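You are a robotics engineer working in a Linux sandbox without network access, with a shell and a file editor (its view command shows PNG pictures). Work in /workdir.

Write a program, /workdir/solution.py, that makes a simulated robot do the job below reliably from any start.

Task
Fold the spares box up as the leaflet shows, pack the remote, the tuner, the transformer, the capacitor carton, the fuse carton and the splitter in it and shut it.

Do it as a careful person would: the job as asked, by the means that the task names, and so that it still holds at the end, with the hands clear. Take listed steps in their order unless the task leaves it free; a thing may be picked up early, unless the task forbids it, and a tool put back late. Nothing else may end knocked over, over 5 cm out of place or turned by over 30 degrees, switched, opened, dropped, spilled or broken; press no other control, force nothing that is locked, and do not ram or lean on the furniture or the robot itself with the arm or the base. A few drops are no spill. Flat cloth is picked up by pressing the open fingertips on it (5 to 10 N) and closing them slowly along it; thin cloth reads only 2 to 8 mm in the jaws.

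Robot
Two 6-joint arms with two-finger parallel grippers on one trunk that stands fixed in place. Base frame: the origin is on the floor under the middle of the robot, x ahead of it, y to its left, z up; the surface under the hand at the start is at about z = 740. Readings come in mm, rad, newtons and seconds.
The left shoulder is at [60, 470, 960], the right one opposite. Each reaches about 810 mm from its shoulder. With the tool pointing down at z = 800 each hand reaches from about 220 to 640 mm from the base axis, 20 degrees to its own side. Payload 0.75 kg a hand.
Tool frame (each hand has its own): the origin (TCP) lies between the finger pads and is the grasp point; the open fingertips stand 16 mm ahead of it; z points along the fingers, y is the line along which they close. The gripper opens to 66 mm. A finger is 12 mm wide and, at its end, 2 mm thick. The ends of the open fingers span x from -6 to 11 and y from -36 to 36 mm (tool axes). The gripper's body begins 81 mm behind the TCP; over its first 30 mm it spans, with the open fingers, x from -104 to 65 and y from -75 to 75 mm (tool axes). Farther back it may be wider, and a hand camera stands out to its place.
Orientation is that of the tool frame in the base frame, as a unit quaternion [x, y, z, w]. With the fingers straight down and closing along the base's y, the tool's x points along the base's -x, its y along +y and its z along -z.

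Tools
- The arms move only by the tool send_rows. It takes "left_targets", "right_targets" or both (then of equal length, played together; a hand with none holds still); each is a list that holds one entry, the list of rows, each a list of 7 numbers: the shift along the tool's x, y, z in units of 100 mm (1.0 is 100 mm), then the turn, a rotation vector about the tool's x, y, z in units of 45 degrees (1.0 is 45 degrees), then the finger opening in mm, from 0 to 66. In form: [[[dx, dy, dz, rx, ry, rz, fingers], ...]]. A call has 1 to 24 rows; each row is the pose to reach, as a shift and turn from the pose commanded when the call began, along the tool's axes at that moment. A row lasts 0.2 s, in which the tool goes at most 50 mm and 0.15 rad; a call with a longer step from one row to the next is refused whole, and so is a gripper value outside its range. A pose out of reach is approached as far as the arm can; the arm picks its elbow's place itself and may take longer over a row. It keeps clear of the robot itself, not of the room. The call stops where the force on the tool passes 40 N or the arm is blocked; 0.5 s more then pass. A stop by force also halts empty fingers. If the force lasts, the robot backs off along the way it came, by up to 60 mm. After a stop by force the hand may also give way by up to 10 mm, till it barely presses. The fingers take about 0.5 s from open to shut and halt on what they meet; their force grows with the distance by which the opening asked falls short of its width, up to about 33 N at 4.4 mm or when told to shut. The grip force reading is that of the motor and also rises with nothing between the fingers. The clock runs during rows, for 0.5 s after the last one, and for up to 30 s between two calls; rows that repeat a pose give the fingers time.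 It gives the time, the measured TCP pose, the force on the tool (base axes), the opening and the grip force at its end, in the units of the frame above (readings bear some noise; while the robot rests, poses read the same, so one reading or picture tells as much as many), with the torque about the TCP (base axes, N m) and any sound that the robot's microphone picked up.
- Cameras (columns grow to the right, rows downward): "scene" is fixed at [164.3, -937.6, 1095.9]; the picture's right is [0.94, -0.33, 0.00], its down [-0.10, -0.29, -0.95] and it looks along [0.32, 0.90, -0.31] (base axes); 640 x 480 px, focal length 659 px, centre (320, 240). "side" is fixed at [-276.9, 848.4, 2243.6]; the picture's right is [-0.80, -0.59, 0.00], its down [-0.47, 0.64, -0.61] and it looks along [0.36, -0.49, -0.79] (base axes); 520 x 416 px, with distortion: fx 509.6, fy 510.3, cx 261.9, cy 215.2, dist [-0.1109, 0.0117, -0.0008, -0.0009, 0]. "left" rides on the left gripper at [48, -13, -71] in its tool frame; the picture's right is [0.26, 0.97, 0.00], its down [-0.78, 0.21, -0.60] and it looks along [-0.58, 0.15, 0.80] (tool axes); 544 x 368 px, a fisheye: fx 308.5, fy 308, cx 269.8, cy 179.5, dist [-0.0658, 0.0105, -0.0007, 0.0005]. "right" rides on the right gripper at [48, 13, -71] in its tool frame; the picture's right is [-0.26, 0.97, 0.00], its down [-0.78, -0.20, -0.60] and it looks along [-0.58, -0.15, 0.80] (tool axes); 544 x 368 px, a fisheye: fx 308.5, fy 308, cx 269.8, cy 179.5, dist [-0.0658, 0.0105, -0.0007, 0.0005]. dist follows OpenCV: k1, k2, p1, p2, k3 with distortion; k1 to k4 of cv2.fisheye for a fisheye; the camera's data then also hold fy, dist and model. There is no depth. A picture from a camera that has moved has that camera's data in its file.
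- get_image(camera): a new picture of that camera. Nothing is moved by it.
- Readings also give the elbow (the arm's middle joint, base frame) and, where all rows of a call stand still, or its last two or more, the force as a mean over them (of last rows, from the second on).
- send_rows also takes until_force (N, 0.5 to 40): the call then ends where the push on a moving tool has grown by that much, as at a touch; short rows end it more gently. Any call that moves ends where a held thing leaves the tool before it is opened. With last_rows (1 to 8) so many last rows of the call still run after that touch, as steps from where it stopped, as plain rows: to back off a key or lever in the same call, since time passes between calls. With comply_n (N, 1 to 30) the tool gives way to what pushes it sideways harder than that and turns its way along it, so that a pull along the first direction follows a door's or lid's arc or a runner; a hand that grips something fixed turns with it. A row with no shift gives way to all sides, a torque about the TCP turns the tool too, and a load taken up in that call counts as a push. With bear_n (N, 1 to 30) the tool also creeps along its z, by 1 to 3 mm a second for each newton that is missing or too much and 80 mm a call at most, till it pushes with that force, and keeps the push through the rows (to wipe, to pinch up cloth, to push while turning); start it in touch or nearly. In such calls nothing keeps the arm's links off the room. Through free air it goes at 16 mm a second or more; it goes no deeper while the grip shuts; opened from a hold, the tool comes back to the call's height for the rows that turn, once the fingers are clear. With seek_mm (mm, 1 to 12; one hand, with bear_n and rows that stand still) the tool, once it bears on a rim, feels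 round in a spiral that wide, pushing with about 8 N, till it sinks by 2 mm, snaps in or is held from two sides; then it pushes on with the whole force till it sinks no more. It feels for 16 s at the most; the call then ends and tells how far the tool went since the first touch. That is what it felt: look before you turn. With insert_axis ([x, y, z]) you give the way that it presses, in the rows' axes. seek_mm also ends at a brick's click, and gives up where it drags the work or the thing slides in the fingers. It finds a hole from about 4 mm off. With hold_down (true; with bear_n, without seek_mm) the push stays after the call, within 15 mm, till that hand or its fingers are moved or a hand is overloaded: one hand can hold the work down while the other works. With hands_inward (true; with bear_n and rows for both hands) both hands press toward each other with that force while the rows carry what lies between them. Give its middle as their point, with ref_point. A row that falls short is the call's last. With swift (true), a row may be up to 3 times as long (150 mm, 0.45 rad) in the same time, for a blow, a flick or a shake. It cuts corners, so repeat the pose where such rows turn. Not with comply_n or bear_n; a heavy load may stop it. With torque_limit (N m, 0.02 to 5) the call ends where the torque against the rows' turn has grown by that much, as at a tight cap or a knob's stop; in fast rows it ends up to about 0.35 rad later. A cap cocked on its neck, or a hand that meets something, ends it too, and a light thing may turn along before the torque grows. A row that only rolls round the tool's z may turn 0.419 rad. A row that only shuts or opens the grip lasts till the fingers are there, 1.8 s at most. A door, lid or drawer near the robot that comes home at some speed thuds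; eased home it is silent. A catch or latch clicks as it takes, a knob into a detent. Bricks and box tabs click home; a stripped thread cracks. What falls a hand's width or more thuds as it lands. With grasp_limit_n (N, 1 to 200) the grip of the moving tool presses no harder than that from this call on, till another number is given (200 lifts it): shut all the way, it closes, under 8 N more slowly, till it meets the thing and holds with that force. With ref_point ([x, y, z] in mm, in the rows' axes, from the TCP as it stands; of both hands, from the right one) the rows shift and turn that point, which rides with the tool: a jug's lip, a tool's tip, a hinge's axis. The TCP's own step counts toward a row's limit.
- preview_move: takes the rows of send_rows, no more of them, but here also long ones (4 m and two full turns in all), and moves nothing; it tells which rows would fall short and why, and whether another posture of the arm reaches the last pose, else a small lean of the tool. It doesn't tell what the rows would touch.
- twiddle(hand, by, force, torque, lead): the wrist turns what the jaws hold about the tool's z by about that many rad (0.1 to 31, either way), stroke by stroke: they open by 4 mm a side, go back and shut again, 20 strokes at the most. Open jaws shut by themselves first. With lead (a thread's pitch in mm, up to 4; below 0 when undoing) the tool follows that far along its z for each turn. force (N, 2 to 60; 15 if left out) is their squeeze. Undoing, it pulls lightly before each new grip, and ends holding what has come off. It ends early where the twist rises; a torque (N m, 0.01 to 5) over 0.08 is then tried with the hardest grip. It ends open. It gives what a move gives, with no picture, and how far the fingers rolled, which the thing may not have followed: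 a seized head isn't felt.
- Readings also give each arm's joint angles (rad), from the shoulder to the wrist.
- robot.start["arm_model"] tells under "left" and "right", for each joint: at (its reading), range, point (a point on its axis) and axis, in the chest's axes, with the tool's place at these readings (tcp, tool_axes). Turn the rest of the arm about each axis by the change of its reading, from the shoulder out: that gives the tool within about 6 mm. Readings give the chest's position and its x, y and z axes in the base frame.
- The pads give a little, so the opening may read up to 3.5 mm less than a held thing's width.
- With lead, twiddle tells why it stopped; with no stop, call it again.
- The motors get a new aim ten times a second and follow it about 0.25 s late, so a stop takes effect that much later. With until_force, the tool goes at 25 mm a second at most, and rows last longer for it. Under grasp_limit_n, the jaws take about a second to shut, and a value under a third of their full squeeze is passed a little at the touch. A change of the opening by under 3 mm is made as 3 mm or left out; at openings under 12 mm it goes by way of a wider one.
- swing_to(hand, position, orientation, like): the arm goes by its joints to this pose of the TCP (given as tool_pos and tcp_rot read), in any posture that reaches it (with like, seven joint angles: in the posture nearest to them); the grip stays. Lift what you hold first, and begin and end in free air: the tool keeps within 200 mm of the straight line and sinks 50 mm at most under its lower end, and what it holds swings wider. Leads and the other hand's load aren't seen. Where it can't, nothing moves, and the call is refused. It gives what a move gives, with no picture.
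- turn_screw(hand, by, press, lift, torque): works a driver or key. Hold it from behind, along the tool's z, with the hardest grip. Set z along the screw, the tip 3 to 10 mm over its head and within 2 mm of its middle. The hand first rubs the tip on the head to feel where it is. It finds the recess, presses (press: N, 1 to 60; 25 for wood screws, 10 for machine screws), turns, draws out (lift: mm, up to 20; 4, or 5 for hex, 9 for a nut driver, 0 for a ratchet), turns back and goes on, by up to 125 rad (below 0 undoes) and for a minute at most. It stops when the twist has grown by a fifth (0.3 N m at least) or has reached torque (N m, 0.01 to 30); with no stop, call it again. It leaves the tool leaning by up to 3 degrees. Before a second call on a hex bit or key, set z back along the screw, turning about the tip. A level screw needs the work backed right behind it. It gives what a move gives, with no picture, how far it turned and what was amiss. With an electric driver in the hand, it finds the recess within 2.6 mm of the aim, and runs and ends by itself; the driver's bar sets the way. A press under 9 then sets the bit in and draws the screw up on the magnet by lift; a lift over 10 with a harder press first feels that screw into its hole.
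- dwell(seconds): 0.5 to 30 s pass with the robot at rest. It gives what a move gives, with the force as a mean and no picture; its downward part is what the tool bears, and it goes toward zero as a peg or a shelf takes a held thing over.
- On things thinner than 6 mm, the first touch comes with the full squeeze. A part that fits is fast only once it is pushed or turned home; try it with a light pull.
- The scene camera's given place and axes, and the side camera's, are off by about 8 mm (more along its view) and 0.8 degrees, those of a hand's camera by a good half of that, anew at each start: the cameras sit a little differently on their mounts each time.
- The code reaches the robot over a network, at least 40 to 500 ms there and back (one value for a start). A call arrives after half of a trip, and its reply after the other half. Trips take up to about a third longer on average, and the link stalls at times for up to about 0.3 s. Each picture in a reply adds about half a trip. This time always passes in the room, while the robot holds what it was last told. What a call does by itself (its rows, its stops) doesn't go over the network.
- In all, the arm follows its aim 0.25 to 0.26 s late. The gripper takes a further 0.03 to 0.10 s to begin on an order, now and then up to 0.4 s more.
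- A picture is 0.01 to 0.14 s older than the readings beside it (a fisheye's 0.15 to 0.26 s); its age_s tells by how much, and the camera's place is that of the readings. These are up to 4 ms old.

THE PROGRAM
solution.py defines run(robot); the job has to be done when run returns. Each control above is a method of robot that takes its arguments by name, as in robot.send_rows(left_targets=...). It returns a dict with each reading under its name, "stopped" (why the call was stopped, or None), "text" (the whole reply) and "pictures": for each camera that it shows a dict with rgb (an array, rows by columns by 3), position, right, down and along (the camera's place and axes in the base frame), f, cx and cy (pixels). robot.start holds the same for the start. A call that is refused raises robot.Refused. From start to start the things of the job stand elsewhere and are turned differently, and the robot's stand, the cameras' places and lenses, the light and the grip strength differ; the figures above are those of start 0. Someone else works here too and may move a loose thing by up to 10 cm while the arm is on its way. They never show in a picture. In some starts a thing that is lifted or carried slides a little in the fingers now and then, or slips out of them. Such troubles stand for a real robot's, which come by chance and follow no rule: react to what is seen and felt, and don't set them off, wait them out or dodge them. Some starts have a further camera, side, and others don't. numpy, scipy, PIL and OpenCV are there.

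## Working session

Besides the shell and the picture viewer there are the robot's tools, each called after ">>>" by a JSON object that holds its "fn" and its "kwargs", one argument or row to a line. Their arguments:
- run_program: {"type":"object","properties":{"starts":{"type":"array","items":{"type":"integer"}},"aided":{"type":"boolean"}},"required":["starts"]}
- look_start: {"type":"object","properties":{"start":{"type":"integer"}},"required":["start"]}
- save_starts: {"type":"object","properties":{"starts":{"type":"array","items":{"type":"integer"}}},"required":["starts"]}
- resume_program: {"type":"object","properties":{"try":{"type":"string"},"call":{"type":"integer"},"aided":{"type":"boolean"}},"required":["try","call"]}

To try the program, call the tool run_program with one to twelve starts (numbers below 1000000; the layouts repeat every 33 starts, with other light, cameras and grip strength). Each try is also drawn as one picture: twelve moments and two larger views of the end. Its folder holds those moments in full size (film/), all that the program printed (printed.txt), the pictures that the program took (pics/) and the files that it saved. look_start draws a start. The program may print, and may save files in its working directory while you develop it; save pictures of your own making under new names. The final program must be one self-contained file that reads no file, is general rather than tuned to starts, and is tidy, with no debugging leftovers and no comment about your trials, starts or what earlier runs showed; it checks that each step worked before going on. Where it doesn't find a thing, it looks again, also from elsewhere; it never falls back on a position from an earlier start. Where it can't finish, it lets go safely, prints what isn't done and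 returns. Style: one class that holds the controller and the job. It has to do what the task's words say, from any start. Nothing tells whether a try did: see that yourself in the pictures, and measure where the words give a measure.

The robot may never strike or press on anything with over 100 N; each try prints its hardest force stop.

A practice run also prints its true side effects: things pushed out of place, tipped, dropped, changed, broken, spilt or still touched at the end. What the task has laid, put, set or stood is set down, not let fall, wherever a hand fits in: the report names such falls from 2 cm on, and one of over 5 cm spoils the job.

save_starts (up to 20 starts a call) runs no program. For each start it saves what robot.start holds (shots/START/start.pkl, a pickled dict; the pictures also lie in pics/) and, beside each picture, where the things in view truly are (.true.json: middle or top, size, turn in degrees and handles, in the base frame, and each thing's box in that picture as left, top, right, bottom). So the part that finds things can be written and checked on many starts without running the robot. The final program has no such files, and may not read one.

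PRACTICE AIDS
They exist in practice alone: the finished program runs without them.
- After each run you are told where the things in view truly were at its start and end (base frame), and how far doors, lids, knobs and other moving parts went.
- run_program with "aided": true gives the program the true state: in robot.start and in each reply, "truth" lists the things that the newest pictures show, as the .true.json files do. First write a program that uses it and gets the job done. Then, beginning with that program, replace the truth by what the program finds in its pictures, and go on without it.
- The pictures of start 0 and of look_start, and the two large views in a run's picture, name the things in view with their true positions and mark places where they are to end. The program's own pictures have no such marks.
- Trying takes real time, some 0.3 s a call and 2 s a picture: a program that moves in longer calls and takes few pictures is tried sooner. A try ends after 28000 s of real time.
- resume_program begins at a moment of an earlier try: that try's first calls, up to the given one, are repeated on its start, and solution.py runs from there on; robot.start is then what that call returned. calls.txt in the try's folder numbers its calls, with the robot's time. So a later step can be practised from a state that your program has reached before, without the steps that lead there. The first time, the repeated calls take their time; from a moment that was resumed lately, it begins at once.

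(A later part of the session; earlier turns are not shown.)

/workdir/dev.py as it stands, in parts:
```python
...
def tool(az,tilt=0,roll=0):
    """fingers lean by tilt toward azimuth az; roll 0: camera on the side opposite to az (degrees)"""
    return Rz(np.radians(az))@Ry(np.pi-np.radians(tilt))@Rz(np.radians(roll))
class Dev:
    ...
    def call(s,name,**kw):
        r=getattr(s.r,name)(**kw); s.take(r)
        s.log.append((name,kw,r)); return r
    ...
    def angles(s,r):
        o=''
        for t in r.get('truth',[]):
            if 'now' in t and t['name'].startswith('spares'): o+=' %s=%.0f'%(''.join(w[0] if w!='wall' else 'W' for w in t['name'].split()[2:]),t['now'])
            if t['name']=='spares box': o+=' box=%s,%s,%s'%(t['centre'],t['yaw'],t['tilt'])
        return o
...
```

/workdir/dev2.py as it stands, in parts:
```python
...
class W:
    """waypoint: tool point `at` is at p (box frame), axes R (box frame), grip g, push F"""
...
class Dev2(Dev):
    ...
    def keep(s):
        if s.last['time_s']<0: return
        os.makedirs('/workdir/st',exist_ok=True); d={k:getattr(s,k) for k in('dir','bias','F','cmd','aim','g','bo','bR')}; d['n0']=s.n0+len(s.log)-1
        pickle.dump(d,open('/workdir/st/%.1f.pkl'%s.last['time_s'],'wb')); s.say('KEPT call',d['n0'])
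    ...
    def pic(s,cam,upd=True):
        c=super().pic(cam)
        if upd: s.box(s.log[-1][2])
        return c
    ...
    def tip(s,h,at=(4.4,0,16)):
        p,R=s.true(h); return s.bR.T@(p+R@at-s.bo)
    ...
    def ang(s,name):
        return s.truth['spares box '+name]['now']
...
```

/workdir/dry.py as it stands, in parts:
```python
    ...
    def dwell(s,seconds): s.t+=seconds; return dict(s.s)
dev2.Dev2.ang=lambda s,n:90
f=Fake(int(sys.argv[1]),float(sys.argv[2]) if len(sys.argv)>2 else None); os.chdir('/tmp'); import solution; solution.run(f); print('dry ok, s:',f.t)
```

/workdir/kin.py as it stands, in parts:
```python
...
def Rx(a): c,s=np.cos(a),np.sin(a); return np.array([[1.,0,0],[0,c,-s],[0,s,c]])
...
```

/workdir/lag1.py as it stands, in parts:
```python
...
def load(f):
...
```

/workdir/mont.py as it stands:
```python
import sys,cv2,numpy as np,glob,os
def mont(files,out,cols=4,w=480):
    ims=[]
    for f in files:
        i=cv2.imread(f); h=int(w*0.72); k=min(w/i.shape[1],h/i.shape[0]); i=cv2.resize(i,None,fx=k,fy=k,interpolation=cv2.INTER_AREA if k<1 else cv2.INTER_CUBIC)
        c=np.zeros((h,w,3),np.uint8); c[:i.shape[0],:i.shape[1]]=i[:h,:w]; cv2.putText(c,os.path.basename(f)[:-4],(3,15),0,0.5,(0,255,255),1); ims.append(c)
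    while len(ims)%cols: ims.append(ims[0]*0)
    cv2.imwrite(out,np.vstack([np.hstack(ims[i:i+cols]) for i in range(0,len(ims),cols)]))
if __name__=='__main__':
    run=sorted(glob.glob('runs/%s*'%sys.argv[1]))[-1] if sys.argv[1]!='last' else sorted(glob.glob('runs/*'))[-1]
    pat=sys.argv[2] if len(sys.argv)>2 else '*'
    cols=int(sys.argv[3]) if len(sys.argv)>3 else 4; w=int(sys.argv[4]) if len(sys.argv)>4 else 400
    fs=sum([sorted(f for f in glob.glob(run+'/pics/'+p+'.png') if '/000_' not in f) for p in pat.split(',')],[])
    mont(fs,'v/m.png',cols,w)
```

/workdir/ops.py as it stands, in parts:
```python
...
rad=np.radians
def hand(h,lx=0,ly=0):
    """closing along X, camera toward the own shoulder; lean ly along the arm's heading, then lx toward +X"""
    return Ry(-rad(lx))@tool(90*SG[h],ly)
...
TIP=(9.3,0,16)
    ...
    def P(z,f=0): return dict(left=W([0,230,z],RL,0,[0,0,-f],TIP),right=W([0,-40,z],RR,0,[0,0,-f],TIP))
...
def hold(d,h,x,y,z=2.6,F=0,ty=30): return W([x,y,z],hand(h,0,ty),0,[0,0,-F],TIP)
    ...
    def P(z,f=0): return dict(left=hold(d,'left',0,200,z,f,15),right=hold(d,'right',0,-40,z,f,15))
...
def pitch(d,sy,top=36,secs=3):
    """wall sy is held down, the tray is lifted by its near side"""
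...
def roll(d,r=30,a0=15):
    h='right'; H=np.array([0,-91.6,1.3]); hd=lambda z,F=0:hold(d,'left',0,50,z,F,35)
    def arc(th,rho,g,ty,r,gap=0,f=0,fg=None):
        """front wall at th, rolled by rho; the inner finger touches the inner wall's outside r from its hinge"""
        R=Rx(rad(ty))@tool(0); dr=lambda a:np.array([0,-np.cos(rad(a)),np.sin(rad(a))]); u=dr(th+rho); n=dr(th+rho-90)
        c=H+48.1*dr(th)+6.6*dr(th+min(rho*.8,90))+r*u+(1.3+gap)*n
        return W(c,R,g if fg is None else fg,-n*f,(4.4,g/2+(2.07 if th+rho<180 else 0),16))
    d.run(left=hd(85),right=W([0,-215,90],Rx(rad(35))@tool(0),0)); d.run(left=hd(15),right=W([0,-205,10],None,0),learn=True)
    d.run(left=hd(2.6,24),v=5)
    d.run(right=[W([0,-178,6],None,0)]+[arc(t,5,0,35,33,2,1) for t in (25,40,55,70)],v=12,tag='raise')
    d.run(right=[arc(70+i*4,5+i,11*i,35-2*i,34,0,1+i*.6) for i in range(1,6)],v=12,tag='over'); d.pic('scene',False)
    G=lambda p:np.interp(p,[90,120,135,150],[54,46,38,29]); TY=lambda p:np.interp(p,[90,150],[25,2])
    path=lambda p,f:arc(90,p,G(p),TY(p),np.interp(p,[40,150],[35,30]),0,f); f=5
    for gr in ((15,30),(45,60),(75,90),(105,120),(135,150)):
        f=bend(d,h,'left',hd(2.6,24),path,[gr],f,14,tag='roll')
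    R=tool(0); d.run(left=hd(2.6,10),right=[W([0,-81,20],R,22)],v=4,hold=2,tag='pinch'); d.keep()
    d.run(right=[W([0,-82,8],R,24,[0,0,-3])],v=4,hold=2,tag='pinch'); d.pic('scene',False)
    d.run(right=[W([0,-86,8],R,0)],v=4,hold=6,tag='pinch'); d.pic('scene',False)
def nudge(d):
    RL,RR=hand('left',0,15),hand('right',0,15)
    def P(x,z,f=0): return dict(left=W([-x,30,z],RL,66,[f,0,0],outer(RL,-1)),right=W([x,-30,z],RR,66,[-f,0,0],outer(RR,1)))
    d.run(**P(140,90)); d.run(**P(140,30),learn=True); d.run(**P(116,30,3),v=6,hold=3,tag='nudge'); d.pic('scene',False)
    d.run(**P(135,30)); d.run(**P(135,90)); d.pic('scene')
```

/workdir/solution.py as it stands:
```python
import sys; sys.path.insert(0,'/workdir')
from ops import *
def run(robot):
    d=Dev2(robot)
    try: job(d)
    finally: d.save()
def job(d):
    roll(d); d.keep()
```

>>> {"fn": "resume_program", "kwargs": {
  "try": "runs/031_start0",
  "call": 137,
  "aided": true
}}

```text
start 0: the program ran to its end; ended at 293 s after 16 calls; force stops 0; side effects: spares box is still touched; spares box front is still touched; spares box inner is still touched; picture: runs/032_start0/film.png
truly, at the start (base frame, mm): spares box middle [394.0, -49.0, 741.0], turned -6.0 degrees; remote middle [394.0, 402.0, 749.0], turned -175.0 degrees; spares box inside top [394.0, -47.0, 743.0], turned -6.0 degrees; tuner middle [415.0, -426.0, 748.0], turned -163.0 degrees; transformer middle [597.0, 379.0, 756.0], turned -124.0 degrees; capacitor carton middle [445.0, -330.0, 755.0], turned 98.0 degrees; fuse carton middle [555.0, -458.0, 751.0], turned -68.0 degrees; splitter middle [327.0, -318.0, 750.0], turned 14.0 degrees; spares box inner wall middle [376.0, -218.0, 741.0], turned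 to 0.0 degrees (shut 90.0, open 0.0); spares box wall top middle [379.0, -191.0, 741.0], turned to -0.0 degrees (shut 90.0, open 0.0); spares box back wall middle [406.0, 66.0, 741.0], turned to -0.0 degrees (shut 90.0, open 0.0); spares box left back ear middle [266.0, 80.0, 741.0], turned to 0.0 degrees (shut 90.0, open 0.0); spares box front wall middle [382.0, -164.0, 741.0], turned to -0.0 degrees (shut 90.0, open 0.0); reflector screen middle [470.0, -563.0, 785.0], turned -90.0 degrees; spares box left side middle [254.0, -34.0, 741.0], turned to 0.0 degrees (shut 90.0, open 0.0); spares box right front ear middle [522.0, -180.0, 741.0], turned to -0.0 degrees (shut 90.0, open 0.0)
truly, at the end (base frame, mm): spares box middle [404.0, -60.0, 742.0], turned -4.0 degrees; remote middle [394.0, 402.0, 749.0], turned -175.0 degrees; spares box inside top [404.0, -58.0, 743.0], turned -4.0 degrees; tuner middle [415.0, -426.0, 748.0], turned -163.0 degrees; transformer middle [597.0, 379.0, 756.0], turned -124.0 degrees; capacitor carton middle [445.0, -330.0, 755.0], turned 98.0 degrees; fuse carton middle [555.0, -458.0, 751.0], turned -68.0 degrees; splitter middle [327.0, -318.0, 750.0], turned 14.0 degrees; spares box inner wall middle [399.0, -139.0, 768.0], turned to 80.8 degrees (shut 90.0, open 0.0); spares box front wall middle [398.0, -151.0, 766.0], turned to 88.6 degrees (shut 90.0, open 0.0); spares box wall top middle [398.0, -148.0, 790.0], turned to 84.2 degrees (shut 90.0, open 0.0); spares box back wall middle [412.0, 56.0, 742.0], turned to 0.2 degrees (shut 90.0, open 0.0); spares box right front ear middle [485.0, -154.0, 766.0], turned to 89.5 degrees (shut 90.0, open 0.0); spares box left front ear middle [311.0, -142.0, 766.0], turned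 to 89.5 degrees (shut 90.0, open 0.0); spares box left back ear middle [321.0, 35.0, 765.0], turned to 89.8 degrees (shut 90.0, open 0.0); spares box right back ear middle [500.0, 23.0, 765.0], turned to 88.4 degrees (shut 90.0, open 0.0)
truly, parts that move: spares box inner wall turns from 90 (shut) to 0 (open) degrees: 0 at the start, 0 to 80.8 on the way, 80.8 at the end; spares box wall top turns from 90 (shut) to 0 (open) degrees: -0 at the start, -0 to 96.8 on the way, 84.2 at the end; spares box back wall turns from 90 (shut) to 0 (open) degrees: -0 at the start, -0.4 to 0.9 on the way, 0.2 at the end; spares box left back ear turns from 90 (shut) to 0 (open) degrees: 0 at the start, -16.9 to 154.4 on the way, 89.8 at the end; spares box front wall turns from 90 (shut) to 0 (open) degrees: -0 at the start, -0 to 90.6 on the way, 88.6 at the end; spares box left side turns from 90 (shut) to 0 (open) degrees: 0 at the start, 0 to 92 on the way, 85.6 at the end; spares box right front ear turns from 90 (shut) to 0 (open) degrees: -0 at the start, -17.6 to 148.3 on the way, 89.5 at the end; spares box left front ear turns from 90 (shut) to 0 (open) degrees: -16.9 at the start, -16.9 to 148.2 on the way, 89.5 at the end
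```

```bash
cd /workdir; W=200 ./lg | grep -E "pic|KEPT|stop|reach|bend|over|roll|pinch|nudge|block|SING|ound" | tail -n +3
```

```text
144 roll 30 f 5.0 lag -0.9 tip [-0.1 -70.5 88.1] shift [0.1 0.4 -0. ] 
145 roll 60 f 4.6 lag 0.5 tip [-0.8 -54.3 74.5] shift [-0.4 -0.2 -0. ] 
146 roll 90 f 5.0 lag 1.5 tip [-1.1 -49. 54.2] shift [0.4 -0.1 0. ] 
147 roll 120 f 6.7 lag 0.9 tip [-1.4 -56.1 35.2] shift [0.2 -0.1 -0. ] 
148 roll 150 f 7.4 lag -1.3 tip [-0.2 -69.6 22.6] shift [-0.5 -0.1 0. ] 
149 pinch l at [-1.6 51.9 1.1] err [-1.6 1.9 -1.5] F [-1.2 -0.9 10.4] g 0.0 
149 pinch r at [-0.4 -79.6 22.5] err [-0.4 1.4 2.5] F [-2.6 -4.5 6.1] g 21.6 
KEPT call 149
150 pinch r at [0. -79.3 12. ] err [0. 2.7 4. ] F [0.7 0.8 9. ] g 23.5 
14 pic scene box=[404, -60, 741.0],-4,0 iW=62 fW=89 Wt=97 rfe=90 lfe=90 lbe=90 rbe=88
152 pinch r at [0. -80.5 12.9] err [0. 5.5 4.9] F [2.4 4.2 -1. ] g 18.6 
16 pic scene box=[404, -60, 741.0],-4,0 iW=80 fW=89 Wt=85 rfe=90 lfe=90 lbe=90 rbe=88
KEPT call 153
```

```bash
cd /workdir; python3 - <<'E'
s=open('solution.py').read()
s=s[:s.index('def job')]+'''def job(d):
    hd=lambda z,F=0:hold(d,'left',0,50,z,F,35); P=lambda ty,g,y=-84,z=11,fz=0:W([0,y,z],Rx(rad(ty))@tool(0),g,[0,0,fz])
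    d.run(left=hd(2.6,24),right=P(0,0),hold=2,tag='p')
    for ty in (6,12): d.run(right=P(ty,0),w=.04,hold=3,tag='rot'); d.pic('scene',False)
    d.run(right=P(12,0,fz=12),hold=4,tag='pull'); d.pic('scene',False)
    d.run(right=P(0,26),hold=2); d.run(right=P(-12,26,-80),hold=1); d.run(right=P(-12,0,-82),hold=4,tag='p'); d.pic('scene',False)
    for ty in (-6,0,6): d.run(right=P(ty,0,-86),w=.04,hold=3,tag='rot'); d.pic('scene',False)
'''
open('solution.py','w').write(s)
E
ls st; python3 dry.py 0 $(ls st | sed 's/.pkl//' | sort -n | tail -1); grep SING /tmp/log.txt | head -5
```

```text
10.6.pkl
129.7.pkl
230.9.pkl
263.7.pkl
287.3.pkl
292.5.pkl
30.6.pkl
49.4.pkl
dry ok, s: 34.0
```

>>> {"fn": "resume_program", "kwargs": {
  "try": "runs/032_start0",
  "call": 153,
  "aided": true
}}

```text
start 0: the program ran to its end; ended at 317 s after 17 calls; force stops 0; side effects: spares box is still touched; spares box front is still touched; spares box inner is still touched; picture: runs/033_start0/film.png
truly, at the start (base frame, mm): spares box middle [394.0, -49.0, 741.0], turned -6.0 degrees; remote middle [394.0, 402.0, 749.0], turned -175.0 degrees; spares box inside top [394.0, -47.0, 743.0], turned -6.0 degrees; tuner middle [415.0, -426.0, 748.0], turned -163.0 degrees; transformer middle [597.0, 379.0, 756.0], turned -124.0 degrees; capacitor carton middle [445.0, -330.0, 755.0], turned 98.0 degrees; fuse carton middle [555.0, -458.0, 751.0], turned -68.0 degrees; splitter middle [327.0, -318.0, 750.0], turned 14.0 degrees; spares box inner wall middle [376.0, -218.0, 741.0], turned to 0.0 degrees (shut 90.0, open 0.0); spares box wall top middle [379.0, -191.0, 741.0], turned to -0.0 degrees (shut 90.0, open 0.0); spares box back wall middle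 [406.0, 66.0, 741.0], turned to -0.0 degrees (shut 90.0, open 0.0); spares box left back ear middle [266.0, 80.0, 741.0], turned to 0.0 degrees (shut 90.0, open 0.0); spares box front wall middle [382.0, -164.0, 741.0], turned to -0.0 degrees (shut 90.0, open 0.0); reflector screen middle [470.0, -563.0, 785.0], turned -90.0 degrees; spares box left side middle [254.0, -34.0, 741.0], turned to 0.0 degrees (shut 90.0, open 0.0); spares box right front ear middle [522.0, -180.0, 741.0], turned to -0.0 degrees (shut 90.0, open 0.0)
truly, at the end (base frame, mm): spares box middle [405.0, -59.0, 741.0], turned -4.0 degrees; remote middle [394.0, 402.0, 749.0], turned -175.0 degrees; spares box inside top [405.0, -57.0, 743.0], turned -4.0 degrees; tuner middle [415.0, -426.0, 748.0], turned -163.0 degrees; transformer middle [597.0, 379.0, 756.0], turned -124.0 degrees; capacitor carton middle [445.0, -330.0, 755.0], turned 98.0 degrees; fuse carton middle [555.0, -458.0, 751.0], turned -68.0 degrees; splitter middle [327.0, -318.0, 750.0], turned 14.0 degrees; spares box front wall middle [398.0, -150.0, 766.0], turned to 90.0 degrees (shut 90.0, open 0.0); spares box inner wall middle [399.0, -144.0, 768.0], turned to 111.8 degrees (shut 90.0, open 0.0); spares box wall top middle [399.0, -147.0, 791.0], turned to 68.1 degrees (shut 90.0, open 0.0); spares box back wall middle [412.0, 57.0, 742.0], turned to 0.1 degrees (shut 90.0, open 0.0); spares box right front ear middle [486.0, -153.0, 766.0], turned to 89.6 degrees (shut 90.0, open 0.0); spares box left front ear middle [311.0, -141.0, 766.0], turned to 89.6 degrees (shut 90.0, open 0.0); spares box left back ear middle [321.0, 35.0, 766.0], turned to 89.7 degrees (shut 90.0, open 0.0); spares box right back ear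 middle [500.0, 24.0, 766.0], turned to 88.3 degrees (shut 90.0, open 0.0)
truly, parts that move: spares box inner wall turns from 90 (shut) to 0 (open) degrees: 0 at the start, 0 to 111.8 on the way, 111.8 at the end; spares box wall top turns from 90 (shut) to 0 (open) degrees: -0 at the start, -0 to 96.8 on the way, 68.1 at the end; spares box back wall turns from 90 (shut) to 0 (open) degrees: -0 at the start, -0 to 0.3 on the way, 0.1 at the end; spares box left back ear turns from 90 (shut) to 0 (open) degrees: 0 at the start, 0 to 89.8 on the way, 89.7 at the end; spares box front wall turns from 90 (shut) to 0 (open) degrees: -0 at the start, -0 to 90.6 on the way, 90 at the end; spares box left side turns from 90 (shut) to 0 (open) degrees: 0 at the start, 0 to 85.6 on the way, 85.6 at the end; spares box right front ear turns from 90 (shut) to 0 (open) degrees: -0 at the start, -0 to 90.3 on the way, 89.6 at the end; spares box left front ear turns from 90 (shut) to 0 (open) degrees: 85.1 at the start, 85.1 to 93.8 on the way, 89.6 at the end
```

```bash
cd /workdir; W=200 ./lg
```

```text
state 292.5.pkl 292.9
154 p l at [-1.9 51.4 1.9] err [-1.9 1.4 -0.7] F [0.9 -2.3 21.6] g 0.0 
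154 p r at [0.3 -83.3 13.4] err [0.3 0.7 2.4] F [0.3 -2.4 -1.8] g 12.4 
155 rot r at [0.4 -84.6 13.2] err [0.4 -0.6 2.2] F [3.3 3.6 -0.9] g 8.9 
3 pic scene box=[404, -59, 741.0],-4,0 fW=90 iW=110 Wt=70 rfe=90 lfe=90 lbe=90 rbe=88
157 rot r at [0.3 -82.7 13.3] err [0.3 1.3 2.3] F [5.3 6.1 -1.1] g 12.4 
5 pic scene box=[404, -59, 741.0],-4,0 fW=90 iW=109 Wt=67 rfe=90 lfe=90 lbe=90 rbe=88
159 pull r at [0. -82.3 13.4] err [0. 1.7 2.4] F [2.8 4.3 -12.8] g 12.4 
7 pic scene box=[404, -59, 742.0],-4,0 fW=90 iW=109 Wt=67 rfe=90 lfe=90 lbe=90 rbe=88
161 r at [1.4 -79.9 14.6] err [1.4 4.1 3.6] F [-0.2 0.1 1.9] g 24.3 
162 r at [1.1 -81.4 11.9] err [1.1 -1.4 0.9] F [-2.2 -3.5 1.7] g 24.6 
163 p r at [1.5 -86.4 13.1] err [1.5 -4.4 2.1] F [-0.8 -4.2 -0.6] g 11.6 
11 pic scene box=[405, -59, 742.0],-4,0 iW=110 fW=90 Wt=70 rfe=90 lfe=90 lbe=90 rbe=88
165 rot r at [1.9 -85.4 13.1] err [1.9 0.6 2.1] F [4. 3.8 -0.6] g 8.9 
13 pic scene box=[405, -59, 741.0],-4,0 iW=111 fW=90 Wt=69 rfe=90 lfe=90 lbe=90 rbe=88
167 rot r at [1. -84.7 12.5] err [1. 1.3 1.5] F [5.2 5.3 -2.6] g 8.4 
15 pic scene box=[405, -59, 741.0],-4,0 iW=112 fW=90 Wt=68 rfe=90 lfe=90 lbe=90 rbe=88
169 rot r at [1.8 -83.9 12.8] err [1.8 2.1 1.8] F [6.3 6.5 -3.5] g 9.2 
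17 pic scene box=[405, -59, 741.0],-4,0 fW=90 iW=112 Wt=68 rfe=90 lfe=90 lbe=90 rbe=88
```

```bash
cd /workdir; sed -i "s/' %s=%.0f'/' %s=%.1f'/" dev.py; sed -i 's/\[a-zW\]+=-?0\\b/[a-zW]+=-?0(\\.[0-9])?\\b/' lg; cat lg; python3 - <<'E'
s=open('solution.py').read()
s=s[:s.index('def job')]+'''def job(d):
    hd=lambda z,F=0:hold(d,'left',0,50,z,F,35); P=lambda ty,g,y=-85,z=11,fz=0:W([0,y,z],Rx(rad(ty))@tool(0),g,[0,0,fz])
    d.run(left=hd(2.6,24),right=P(0,0),hold=2,tag='p')
    d.run(right=P(6,0),w=.04,hold=3,tag='rot'); d.pic('scene',False); d.keep()
    for ty in (0,-6): d.run(right=P(ty,0),w=.04,hold=3,tag='rot'); d.pic('scene',False)
    d.run(right=P(0,0,fz=-12),hold=4,tag='push'); d.pic('scene',False)
    d.run(right=P(0,13),hold=4); d.pic('scene',False)
    d.run(right=P(0,40),hold=4); d.pic('scene',False); d.pic('left',False); d.pic('right',False)
    d.run(right=P(0,66,-60,z=80),hold=2); d.pic('left',False); d.pic('right',False)
'''
open('solution.py','w').write(s)
E
python3 dry.py 0 292.5; grep SING /tmp/log.txt | head -5
```

```text
#!/bin/bash
d=$(ls -d runs/${1:-*}* | tail -1); [ -z "$1" ] && d=$(ls -d runs/* | tail -1); cut -c1-${W:-190} $d/log.txt | sed -E 's/ [a-zW]+=-?0(\.[0-9])?\b//g' | sed 's/\[ */[/g; s/  */ /g; s/\.0,/,/g'
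dry ok, s: 36.2
```

>>> {"fn": "resume_program", "kwargs": {
  "try": "runs/032_start0",
  "call": 153,
  "aided": true
}}

```text
start 0: the program ran to its end; ended at 315 s after 18 calls; force stops 0; side effects: spares box is still touched; picture: runs/034_start0/film.png
truly, at the start (base frame, mm): spares box middle [394.0, -49.0, 741.0], turned -6.0 degrees; remote middle [394.0, 402.0, 749.0], turned -175.0 degrees; spares box inside top [394.0, -47.0, 743.0], turned -6.0 degrees; tuner middle [415.0, -426.0, 748.0], turned -163.0 degrees; transformer middle [597.0, 379.0, 756.0], turned -124.0 degrees; capacitor carton middle [445.0, -330.0, 755.0], turned 98.0 degrees; fuse carton middle [555.0, -458.0, 751.0], turned -68.0 degrees; splitter middle [327.0, -318.0, 750.0], turned 14.0 degrees; spares box inner wall middle [376.0, -218.0, 741.0], turned to 0.0 degrees (shut 90.0, open 0.0); spares box wall top middle [379.0, -191.0, 741.0], turned to -0.0 degrees (shut 90.0, open 0.0); spares box back wall middle [406.0, 66.0, 741.0], turned to -0.0 degrees (shut 90.0, open 0.0); spares box left back ear middle [266.0, 80.0, 741.0], turned to 0.0 degrees (shut 90.0, open 0.0); spares box front wall middle [382.0, -164.0, 741.0], turned to -0.0 degrees (shut 90.0, open 0.0); reflector screen middle [470.0, -563.0, 785.0], turned -90.0 degrees; spares box left side middle [254.0, -34.0, 741.0], turned to 0.0 degrees (shut 90.0, open 0.0); spares box right front ear middle [522.0, -180.0, 741.0], turned to -0.0 degrees (shut 90.0, open 0.0)
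truly, at the end (base frame, mm): spares box middle [404.0, -59.0, 741.0], turned -4.0 degrees; remote middle [394.0, 402.0, 749.0], turned -175.0 degrees; spares box inside top [404.0, -57.0, 743.0], turned -4.0 degrees; tuner middle [415.0, -426.0, 748.0], turned -163.0 degrees; transformer middle [597.0, 379.0, 756.0], turned -124.0 degrees; capacitor carton middle [445.0, -330.0, 755.0], turned 98.0 degrees; fuse carton middle [555.0, -458.0, 751.0], turned -68.0 degrees; splitter middle [327.0, -318.0, 750.0], turned 14.0 degrees; spares box wall top middle [398.0, -147.0, 790.0], turned to 80.3 degrees (shut 90.0, open 0.0); spares box back wall middle [412.0, 56.0, 742.0], turned to 0.2 degrees (shut 90.0, open 0.0); spares box inner wall middle [398.0, -144.0, 767.0], turned to 98.8 degrees (shut 90.0, open 0.0); spares box front wall middle [398.0, -151.0, 766.0], turned to 89.5 degrees (shut 90.0, open 0.0); spares box left back ear middle [321.0, 35.0, 765.0], turned to 89.7 degrees (shut 90.0, open 0.0); spares box right back ear middle [500.0, 23.0, 765.0], turned to 88.4 degrees (shut 90.0, open 0.0); spares box left side middle [288.0, -51.0, 766.0], turned to 89.8 degrees (shut 90.0, open 0.0); spares box right side middle [521.0, -67.0, 766.0], turned to 89.8 degrees (shut 90.0, open 0.0)
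truly, parts that move: spares box inner wall turns from 90 (shut) to 0 (open) degrees: 0 at the start, 0 to 110.2 on the way, 98.8 at the end; spares box wall top turns from 90 (shut) to 0 (open) degrees: -0 at the start, -0 to 84.6 on the way, 80.3 at the end; spares box back wall turns from 90 (shut) to 0 (open) degrees: -0 at the start, -0 to 0.2 on the way, 0.2 at the end; spares box left back ear turns from 90 (shut) to 0 (open) degrees: 0 at the start, 0 to 89.8 on the way, 89.7 at the end; spares box front wall turns from 90 (shut) to 0 (open) degrees: -0 at the start, -0 to 90.5 on the way, 89.5 at the end; spares box left side turns from 90 (shut) to 0 (open) degrees: 0 at the start, 0 to 89.9 on the way, 89.8 at the end; spares box right front ear turns from 90 (shut) to 0 (open) degrees: -0 at the start, -0 to -0 on the way, -0 at the end; spares box right back ear turns from 90 (shut) to 0 (open) degrees: 88.4 at the start, 88.4 to 88.4 on the way, 88.4 at the end
```

```bash
cd /workdir; W=200 ./lg; python3 mont.py last '*left,*right' 2 700
```

```text
state 292.5.pkl 292.9
154 p l at [-1.9 51.4 1.9] err [-1.9 1.4 -0.7] F [1. -2.7 20.9] g 0.0 
154 p r at [0.5 -83.5 13.4] err [0.5 1.5 2.4] F [0.3 -1.3 -1.2] g 12.4 
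155 rot r at [0.9 -84.3 13.2] err [0.9 0.7 2.2] F [4.9 5.1 -1.3] g 9.2 
3 pic scene box=[404, -59, 741.0],-4,0 fW=89.9 iW=110.2 Wt=69.9 lbe=89.8 rbe=88.4 ls=89.8 rs=89.8
KEPT call 156
157 rot r at [0.1 -85.3 12.5] err [0.1 -0.3 1.5] F [-2.6 -3.1 2.3] g 8.1 
5 pic scene box=[404, -59, 741.0],-4,0 iW=102.5 fW=89.7 Wt=77.9 lbe=89.7 rbe=88.4 ls=89.8 rs=89.8
159 rot r at [0.5 -86.2 11.8] err [0.5 -1.2 0.8] F [-3.2 -5.5 3.2] g 8.6 heard: click, click
7 pic scene box=[404, -59, 741.0],-4,0 iW=100.0 fW=90.5 Wt=80.5 lbe=89.7 rbe=88.4 ls=89.8 rs=89.8
161 push r at [0.5 -85.1 12. ] err [0.5 -0.1 1. ] F [4.7 5.1 5.8] g 8.4 
9 pic scene box=[404, -59, 741.0],-4,0 iW=100.0 fW=89.6 Wt=80.5 lbe=89.7 rbe=88.4 ls=89.8 rs=89.8
163 r at [-2.2 -86.6 11.3] err [-2.2 -1.6 0.3] F [0.5 0.2 -1.8] g 13.5 
11 pic scene box=[404, -59, 741.0],-4,0 fW=89.5 iW=98.8 Wt=80.3 lbe=89.7 rbe=88.4 ls=89.8 rs=89.8
165 r at [-2. -86.3 11.8] err [-2. -1.3 0.8] F [0.1 0.2 -1.1] g 40.2 
13 pic scene box=[404, -59, 741.0],-4,0 fW=89.5 iW=98.8 Wt=80.3 lbe=89.7 rbe=88.4 ls=89.8 rs=89.8
14 pic left box=[404, -59, 741.0],-4,0 fW=89.5 iW=98.8 Wt=80.3 lbe=89.7 rbe=88.4 ls=89.8 rs=89.8
15 pic right box=[404, -59, 741.0],-4,0 fW=89.5 iW=98.8 Wt=80.3 lbe=89.7 rbe=88.4 ls=89.8 rs=89.8
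169 r at [-1.4 -60.4 81.8] err [-1.4 -0.4 1.8] F [0.5 0.2 -1.5] g 65.9 
17 pic left box=[404, -59, 741.0],-4,0 Wt=80.3 iW=98.8 fW=89.5 lbe=89.7 rbe=88.4 ls=89.8 rs=89.8
18 pic right box=[404, -59, 741.0],-4,0 Wt=80.3 iW=98.8 fW=89.5 lbe=89.7 rbe=88.4 ls=89.8 rs=89.8
```

View /workdir/v/m.png

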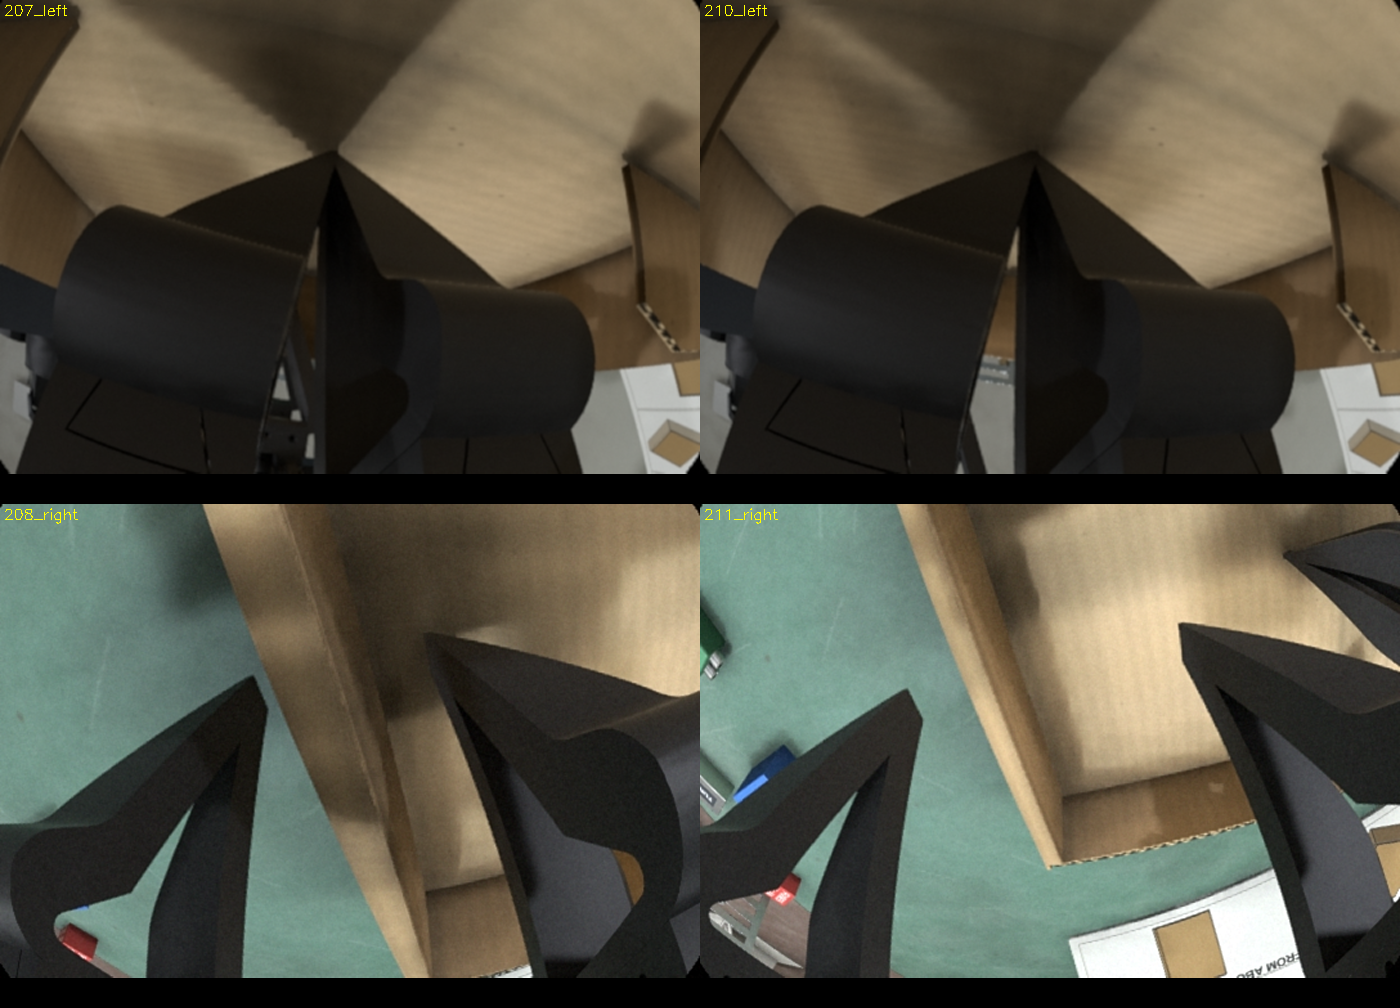

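```bash
cd /workdir; python3 - <<'E'
import pickle
L=pickle.load(open('runs/034_start0/log.pkl','rb'))
print([k for k in L[6][2] if k not in L[0][2]], L[6][2]['heard'])
for t in L[-1][2]['truth']+L[13][2]['truth']:
    if 'goal' in t['name'] or 'centre' not in t: print({k:v for k,v in t.items() if k!='box'})
E
ls st
```

```text
['left_mean force', 'right_mean force', "right joints allow a turn about the tool's z of", 'heard', 'qc_right'] click, click
{'name': 'spares box inside', 'top': [404.0, -57.0, 743.0], 'size': [206.0, 146.0], 'yaw': -4.0}
{'name': 'spares box inside', 'top': [404.0, -58.0, 743.0], 'size': [206.0, 146.0], 'yaw': -4.0}
10.6.pkl
129.7.pkl
230.9.pkl
263.7.pkl
287.3.pkl
292.5.pkl
296.8.pkl
30.6.pkl
49.4.pkl
```

```bash
cd /workdir
rm st/296.8.pkl; python3 - <<'E'
s=open('ops.py').read()
a=s.index("    R=tool(0); d.run(left=hd(2.6,10)"); b=s.index("def nudge")
s=s[:a]+"""    R=tool(0); d.run(left=hd(2.6,10),right=[W([0,-81,20],R,22)],v=4,hold=2,tag='pinch')
    d.run(right=[W([0,-82,10],R,24,[0,0,-3])],v=4,hold=2,tag='pinch'); lock(d)
def lock(d):
    hd=lambda z,F=0:hold(d,'left',0,50,z,F,35); P=lambda ty,g,y=-85,z=11,fz=0:W([0,y,z],Rx(rad(ty))@tool(0),g,[0,0,fz])
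    d.run(left=hd(2.6,24),right=P(0,0),hold=3,tag='p')
    for ty in (7,-7,8,-8):
        r=d.run(right=P(ty,0),w=.04,hold=3,tag='rot')
        if 'click' in r.get('heard',''): break
    d.run(right=P(0,40),hold=3); d.run(right=P(0,40,z=90),left=hd(85)); d.pic('scene')
"""+s[b:]
s+='''def lidf(b,l):
    t=rad(b+l); return np.array([0,91.6+48*np.cos(rad(b)),1.3+48*np.sin(rad(b))]),np.array([0,np.cos(t),np.sin(t)]),np.array([0,-np.sin(t),np.cos(t)])
def raise_(d,top=48):
    b0=d.ang('back wall'); hd=lambda z,F=0:hold(d,'right',0,-25,z,F,45)
    def P(t,r=190,gap=0,f=0):
        L,u,n=lidf(min(t,90),max(t-90,0)); return W(L+r*u-(1.3+gap)*n,hand('left',0,np.interp(t,[20,60],[40,55])),0,n*f,(0,0,16))
    e=lidf(b0,0); e=e[0]+212*e[1]; R=hand('left',0,40); z=max(e[2]-28,8)
    d.run(left=W([0,e[1]+25,e[2]+60],R,0),right=hd(85)); d.run(left=W([0,e[1]+20,z],R,0),right=hd(15),learn=True); d.run(right=hd(2.6,20),v=5)
    d.run(left=[W([0,e[1]-14,z],R,0),P(30,198,15),P(45,195,4),P(60),P(75),P(90,f=1)],v=20,tag='raise'); d.pic('scene',False)
    d.run(left=[P(t,160,f=1.5) for t in np.arange(102,90+top+1,12)],v=20,tag='raise'); d.pic('scene',False); d.call('dwell',seconds=5)
    d.run(left=[P(t,170) for t in (120,100,85,70)]+[P(65,190,30),P(65,260,50)],v=20); d.run(right=hd(85)); d.pic('scene')
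def turn(d,x,y):
    R=tool(0); P=lambda z,g:W([0,-88.3,z],R,g)
    d.run(right=P(90,40)); d.run(right=P(22,40),learn=True); d.run(right=P(22,0),hold=3)
    o0,a0=d.bo.copy(),np.arctan2(d.bR[1,0],d.bR[0,0]); ws=[]
    for u in np.linspace(0,1,9)[1:]:
        T=d.bR.T@Rz(a0+(-np.pi/2-a0)*u); ws.append(W(d.bR.T@(np.array([x,y,740])-o0)*u+T@[0,-88.3,23],T@R,0))
    d.run(right=ws,v=15,w=.08,tag='turn'); d.bo=np.array([x,y,740.]); d.bR=Rz(-np.pi/2)
    d.run(right=P(22,40),hold=3); d.run(right=P(90,40)); d.pic('scene')
def sideways(sx,tilt,fwd=0):
    """turned box: hand of side sx, fingers lean toward the middle, camera outward"""
    return Rx(rad(fwd))@tool(90+90*sx,tilt)
def hold2(sx,z,F=0): return W([sx*60,-35,z],sideways(sx,40),0,[0,0,-F],TIP)
HS={-1:'left',1:'right'}
def wing(d,sx,top=115,secs=4):
    h,o=HS[sx],HS[-sx]; b,l=d.ang('back wall'),d.ang('lid'); X=np.array([sx,0,0.])
    def P(w,g,s=140,k=0):
        L,u,n=lidf(b+k,l); e=X*np.cos(rad(w))+n*np.sin(rad(w)); return W(L+s*u+112*X+24*e,np.c_[e,np.cross(-u,e),-u],g,at=(4.4,0,0))
    k=max(0,100-b-l)
    def A(g,s):
        w=P(0,g,s); w.R=Rx(rad(k))@w.R; return w
    w=A(50,200); w.p=w.p+60*X
    d.run(**{h:[W(d.tip(h)*[1,1,0]+[0,0,150],None,50),w,A(50,200)],o:hold2(-sx,90)}); d.run(**{h:A(50,140),o:hold2(-sx,15)},learn=True,v=15); d.run(**{o:hold2(-sx,2.6,18)},v=5)
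    d.run(**{h:P(0,50,k=k)},v=8); d.run(**{h:P(0,0,k=k)},hold=3,tag='grip'); d.pic('scene',False)
    d.run(**{h:[P(w,0,k=k) for w in np.linspace(0,top,9)]},tag='wing'); d.pic('scene',False); d.call('dwell',seconds=secs)
    d.run(**{h:[P(w,0,k=k) for w in np.linspace(top,.58*top,4)]}); d.run(**{h:P(.58*top,24,k=k)},hold=2); d.run(**{h:P(.58*top,24,210,k)}); d.run(**{o:hold2(-sx,90)}); d.pic('scene')
def flap(d,top=105,secs=4):
    h,o='right','left'; b,l=d.ang('back wall'),d.ang('lid')
    def P(p,g,r=26):
        L,u,n=lidf(b,l); e=u*np.cos(rad(p))+n*np.sin(rad(p)); x=np.array([1.,0,0]); return W(L+172.9*u+r*e+[50,0,0],np.c_[x,np.cross(-e,x),-e],g,at=(4.4,0,0))
    k=max(0,115-b-l)
    def A(g,r):
        w=P(0,g,r); w.R=Rx(rad(k))@w.R; return w
    w=A(60,70); w.p=w.p+[100,-40,0]
    d.run(**{h:[W(d.tip(h)*[1,1,0]+[0,0,200],None,60),w,A(60,70)],o:hold2(-1,90)}); d.run(**{h:A(60,26),o:hold2(-1,15)},learn=True,v=15); d.run(**{o:hold2(-1,2.6,18)},v=5)
    d.run(**{h:A(0,26)},hold=3,tag='grip'); d.pic('scene',False)
    d.run(**{h:[P(w,0) for w in np.linspace(k,top,8)]},tag='flap'); d.pic('scene',False); d.call('dwell',seconds=secs)
    d.run(**{h:[P(w,0) for w in np.linspace(top,.57*top,4)]}); d.run(**{h:P(.57*top,30)},hold=2); d.run(**{h:P(.57*top,30,80)}); d.run(**{o:hold2(-1,90)}); d.pic('scene')
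'''
open('ops.py','w').write(s)
s=open('solution.py').read()
s=s[:s.index('def job')]+'''def job(d):
    lock(d); d.keep(); pitch(d,1,42); d.keep(); raise_(d); d.keep(); turn(d,360,0); d.keep()
    wing(d,-1); wing(d,1); d.keep(); flap(d); d.keep()
'''
open('solution.py','w').write(s)
s=open('dry.py').read()
s=s.replace("lambda s,n:90","lambda s,n:{'back wall':50 if s.bR[0,0]<.5 else 15,'lid':25}.get(n,90)")
open('dry.py','w').write(s)
E
python3 dry.py 0 292.5 2>&1 | tail -8; grep SING /tmp/log.txt | head -5
```

```text
    d.run(**{h:[W(d.tip(h)*[1,1,0]+[0,0,200],None,60),w,A(60,70)],o:hold2(-1,90)}); d.run(**{h:A(60,26),o:hold2(-1,15)},learn=True,v=15); d.run(**{o:hold2(-1,2.6,18)},v=5)
    ~~~~~^^^^^^^^^^^^^^^^^^^^^^^^^^^^^^^^^^^^^^^^^^^^^^^^^^^^^^^^^^^^^^^^^^^^^^^^^
  File "/workdir/dev2.py", line 74, in run
    q=s.inv(h,p,R); s.dir[h]=np.clip(s.dir[h]+(q-q0)/.001,-1,1); q0=q; c,hw=band(h,q)
  File "/workdir/dev2.py", line 49, in inv
    if q is None: raise ValueError('reach %s %s'%(h,p))
                  ^^^^^^^^^^^^^^^^^^^^^^^^^^^^^^^^^^^^^
ValueError: reach right [ 545.3  -45.6 1012.7]
SINGULAR right [0.98, 0.45, 2.09, 1.29, 0.18, -1.76]
SINGULAR right [0.98, 0.45, 2.09, 1.29, 0.18, -1.76]
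SINGULAR right [1.05, 0.34, 2.01, -0.1, 0.15, 0.73]
SINGULAR right [1.03, 0.33, 2.02, 0.12, 0.12, 0.39]
SINGULAR right [1.0, 0.33, 2.04, 0.43, 0.1, -0.04]
```

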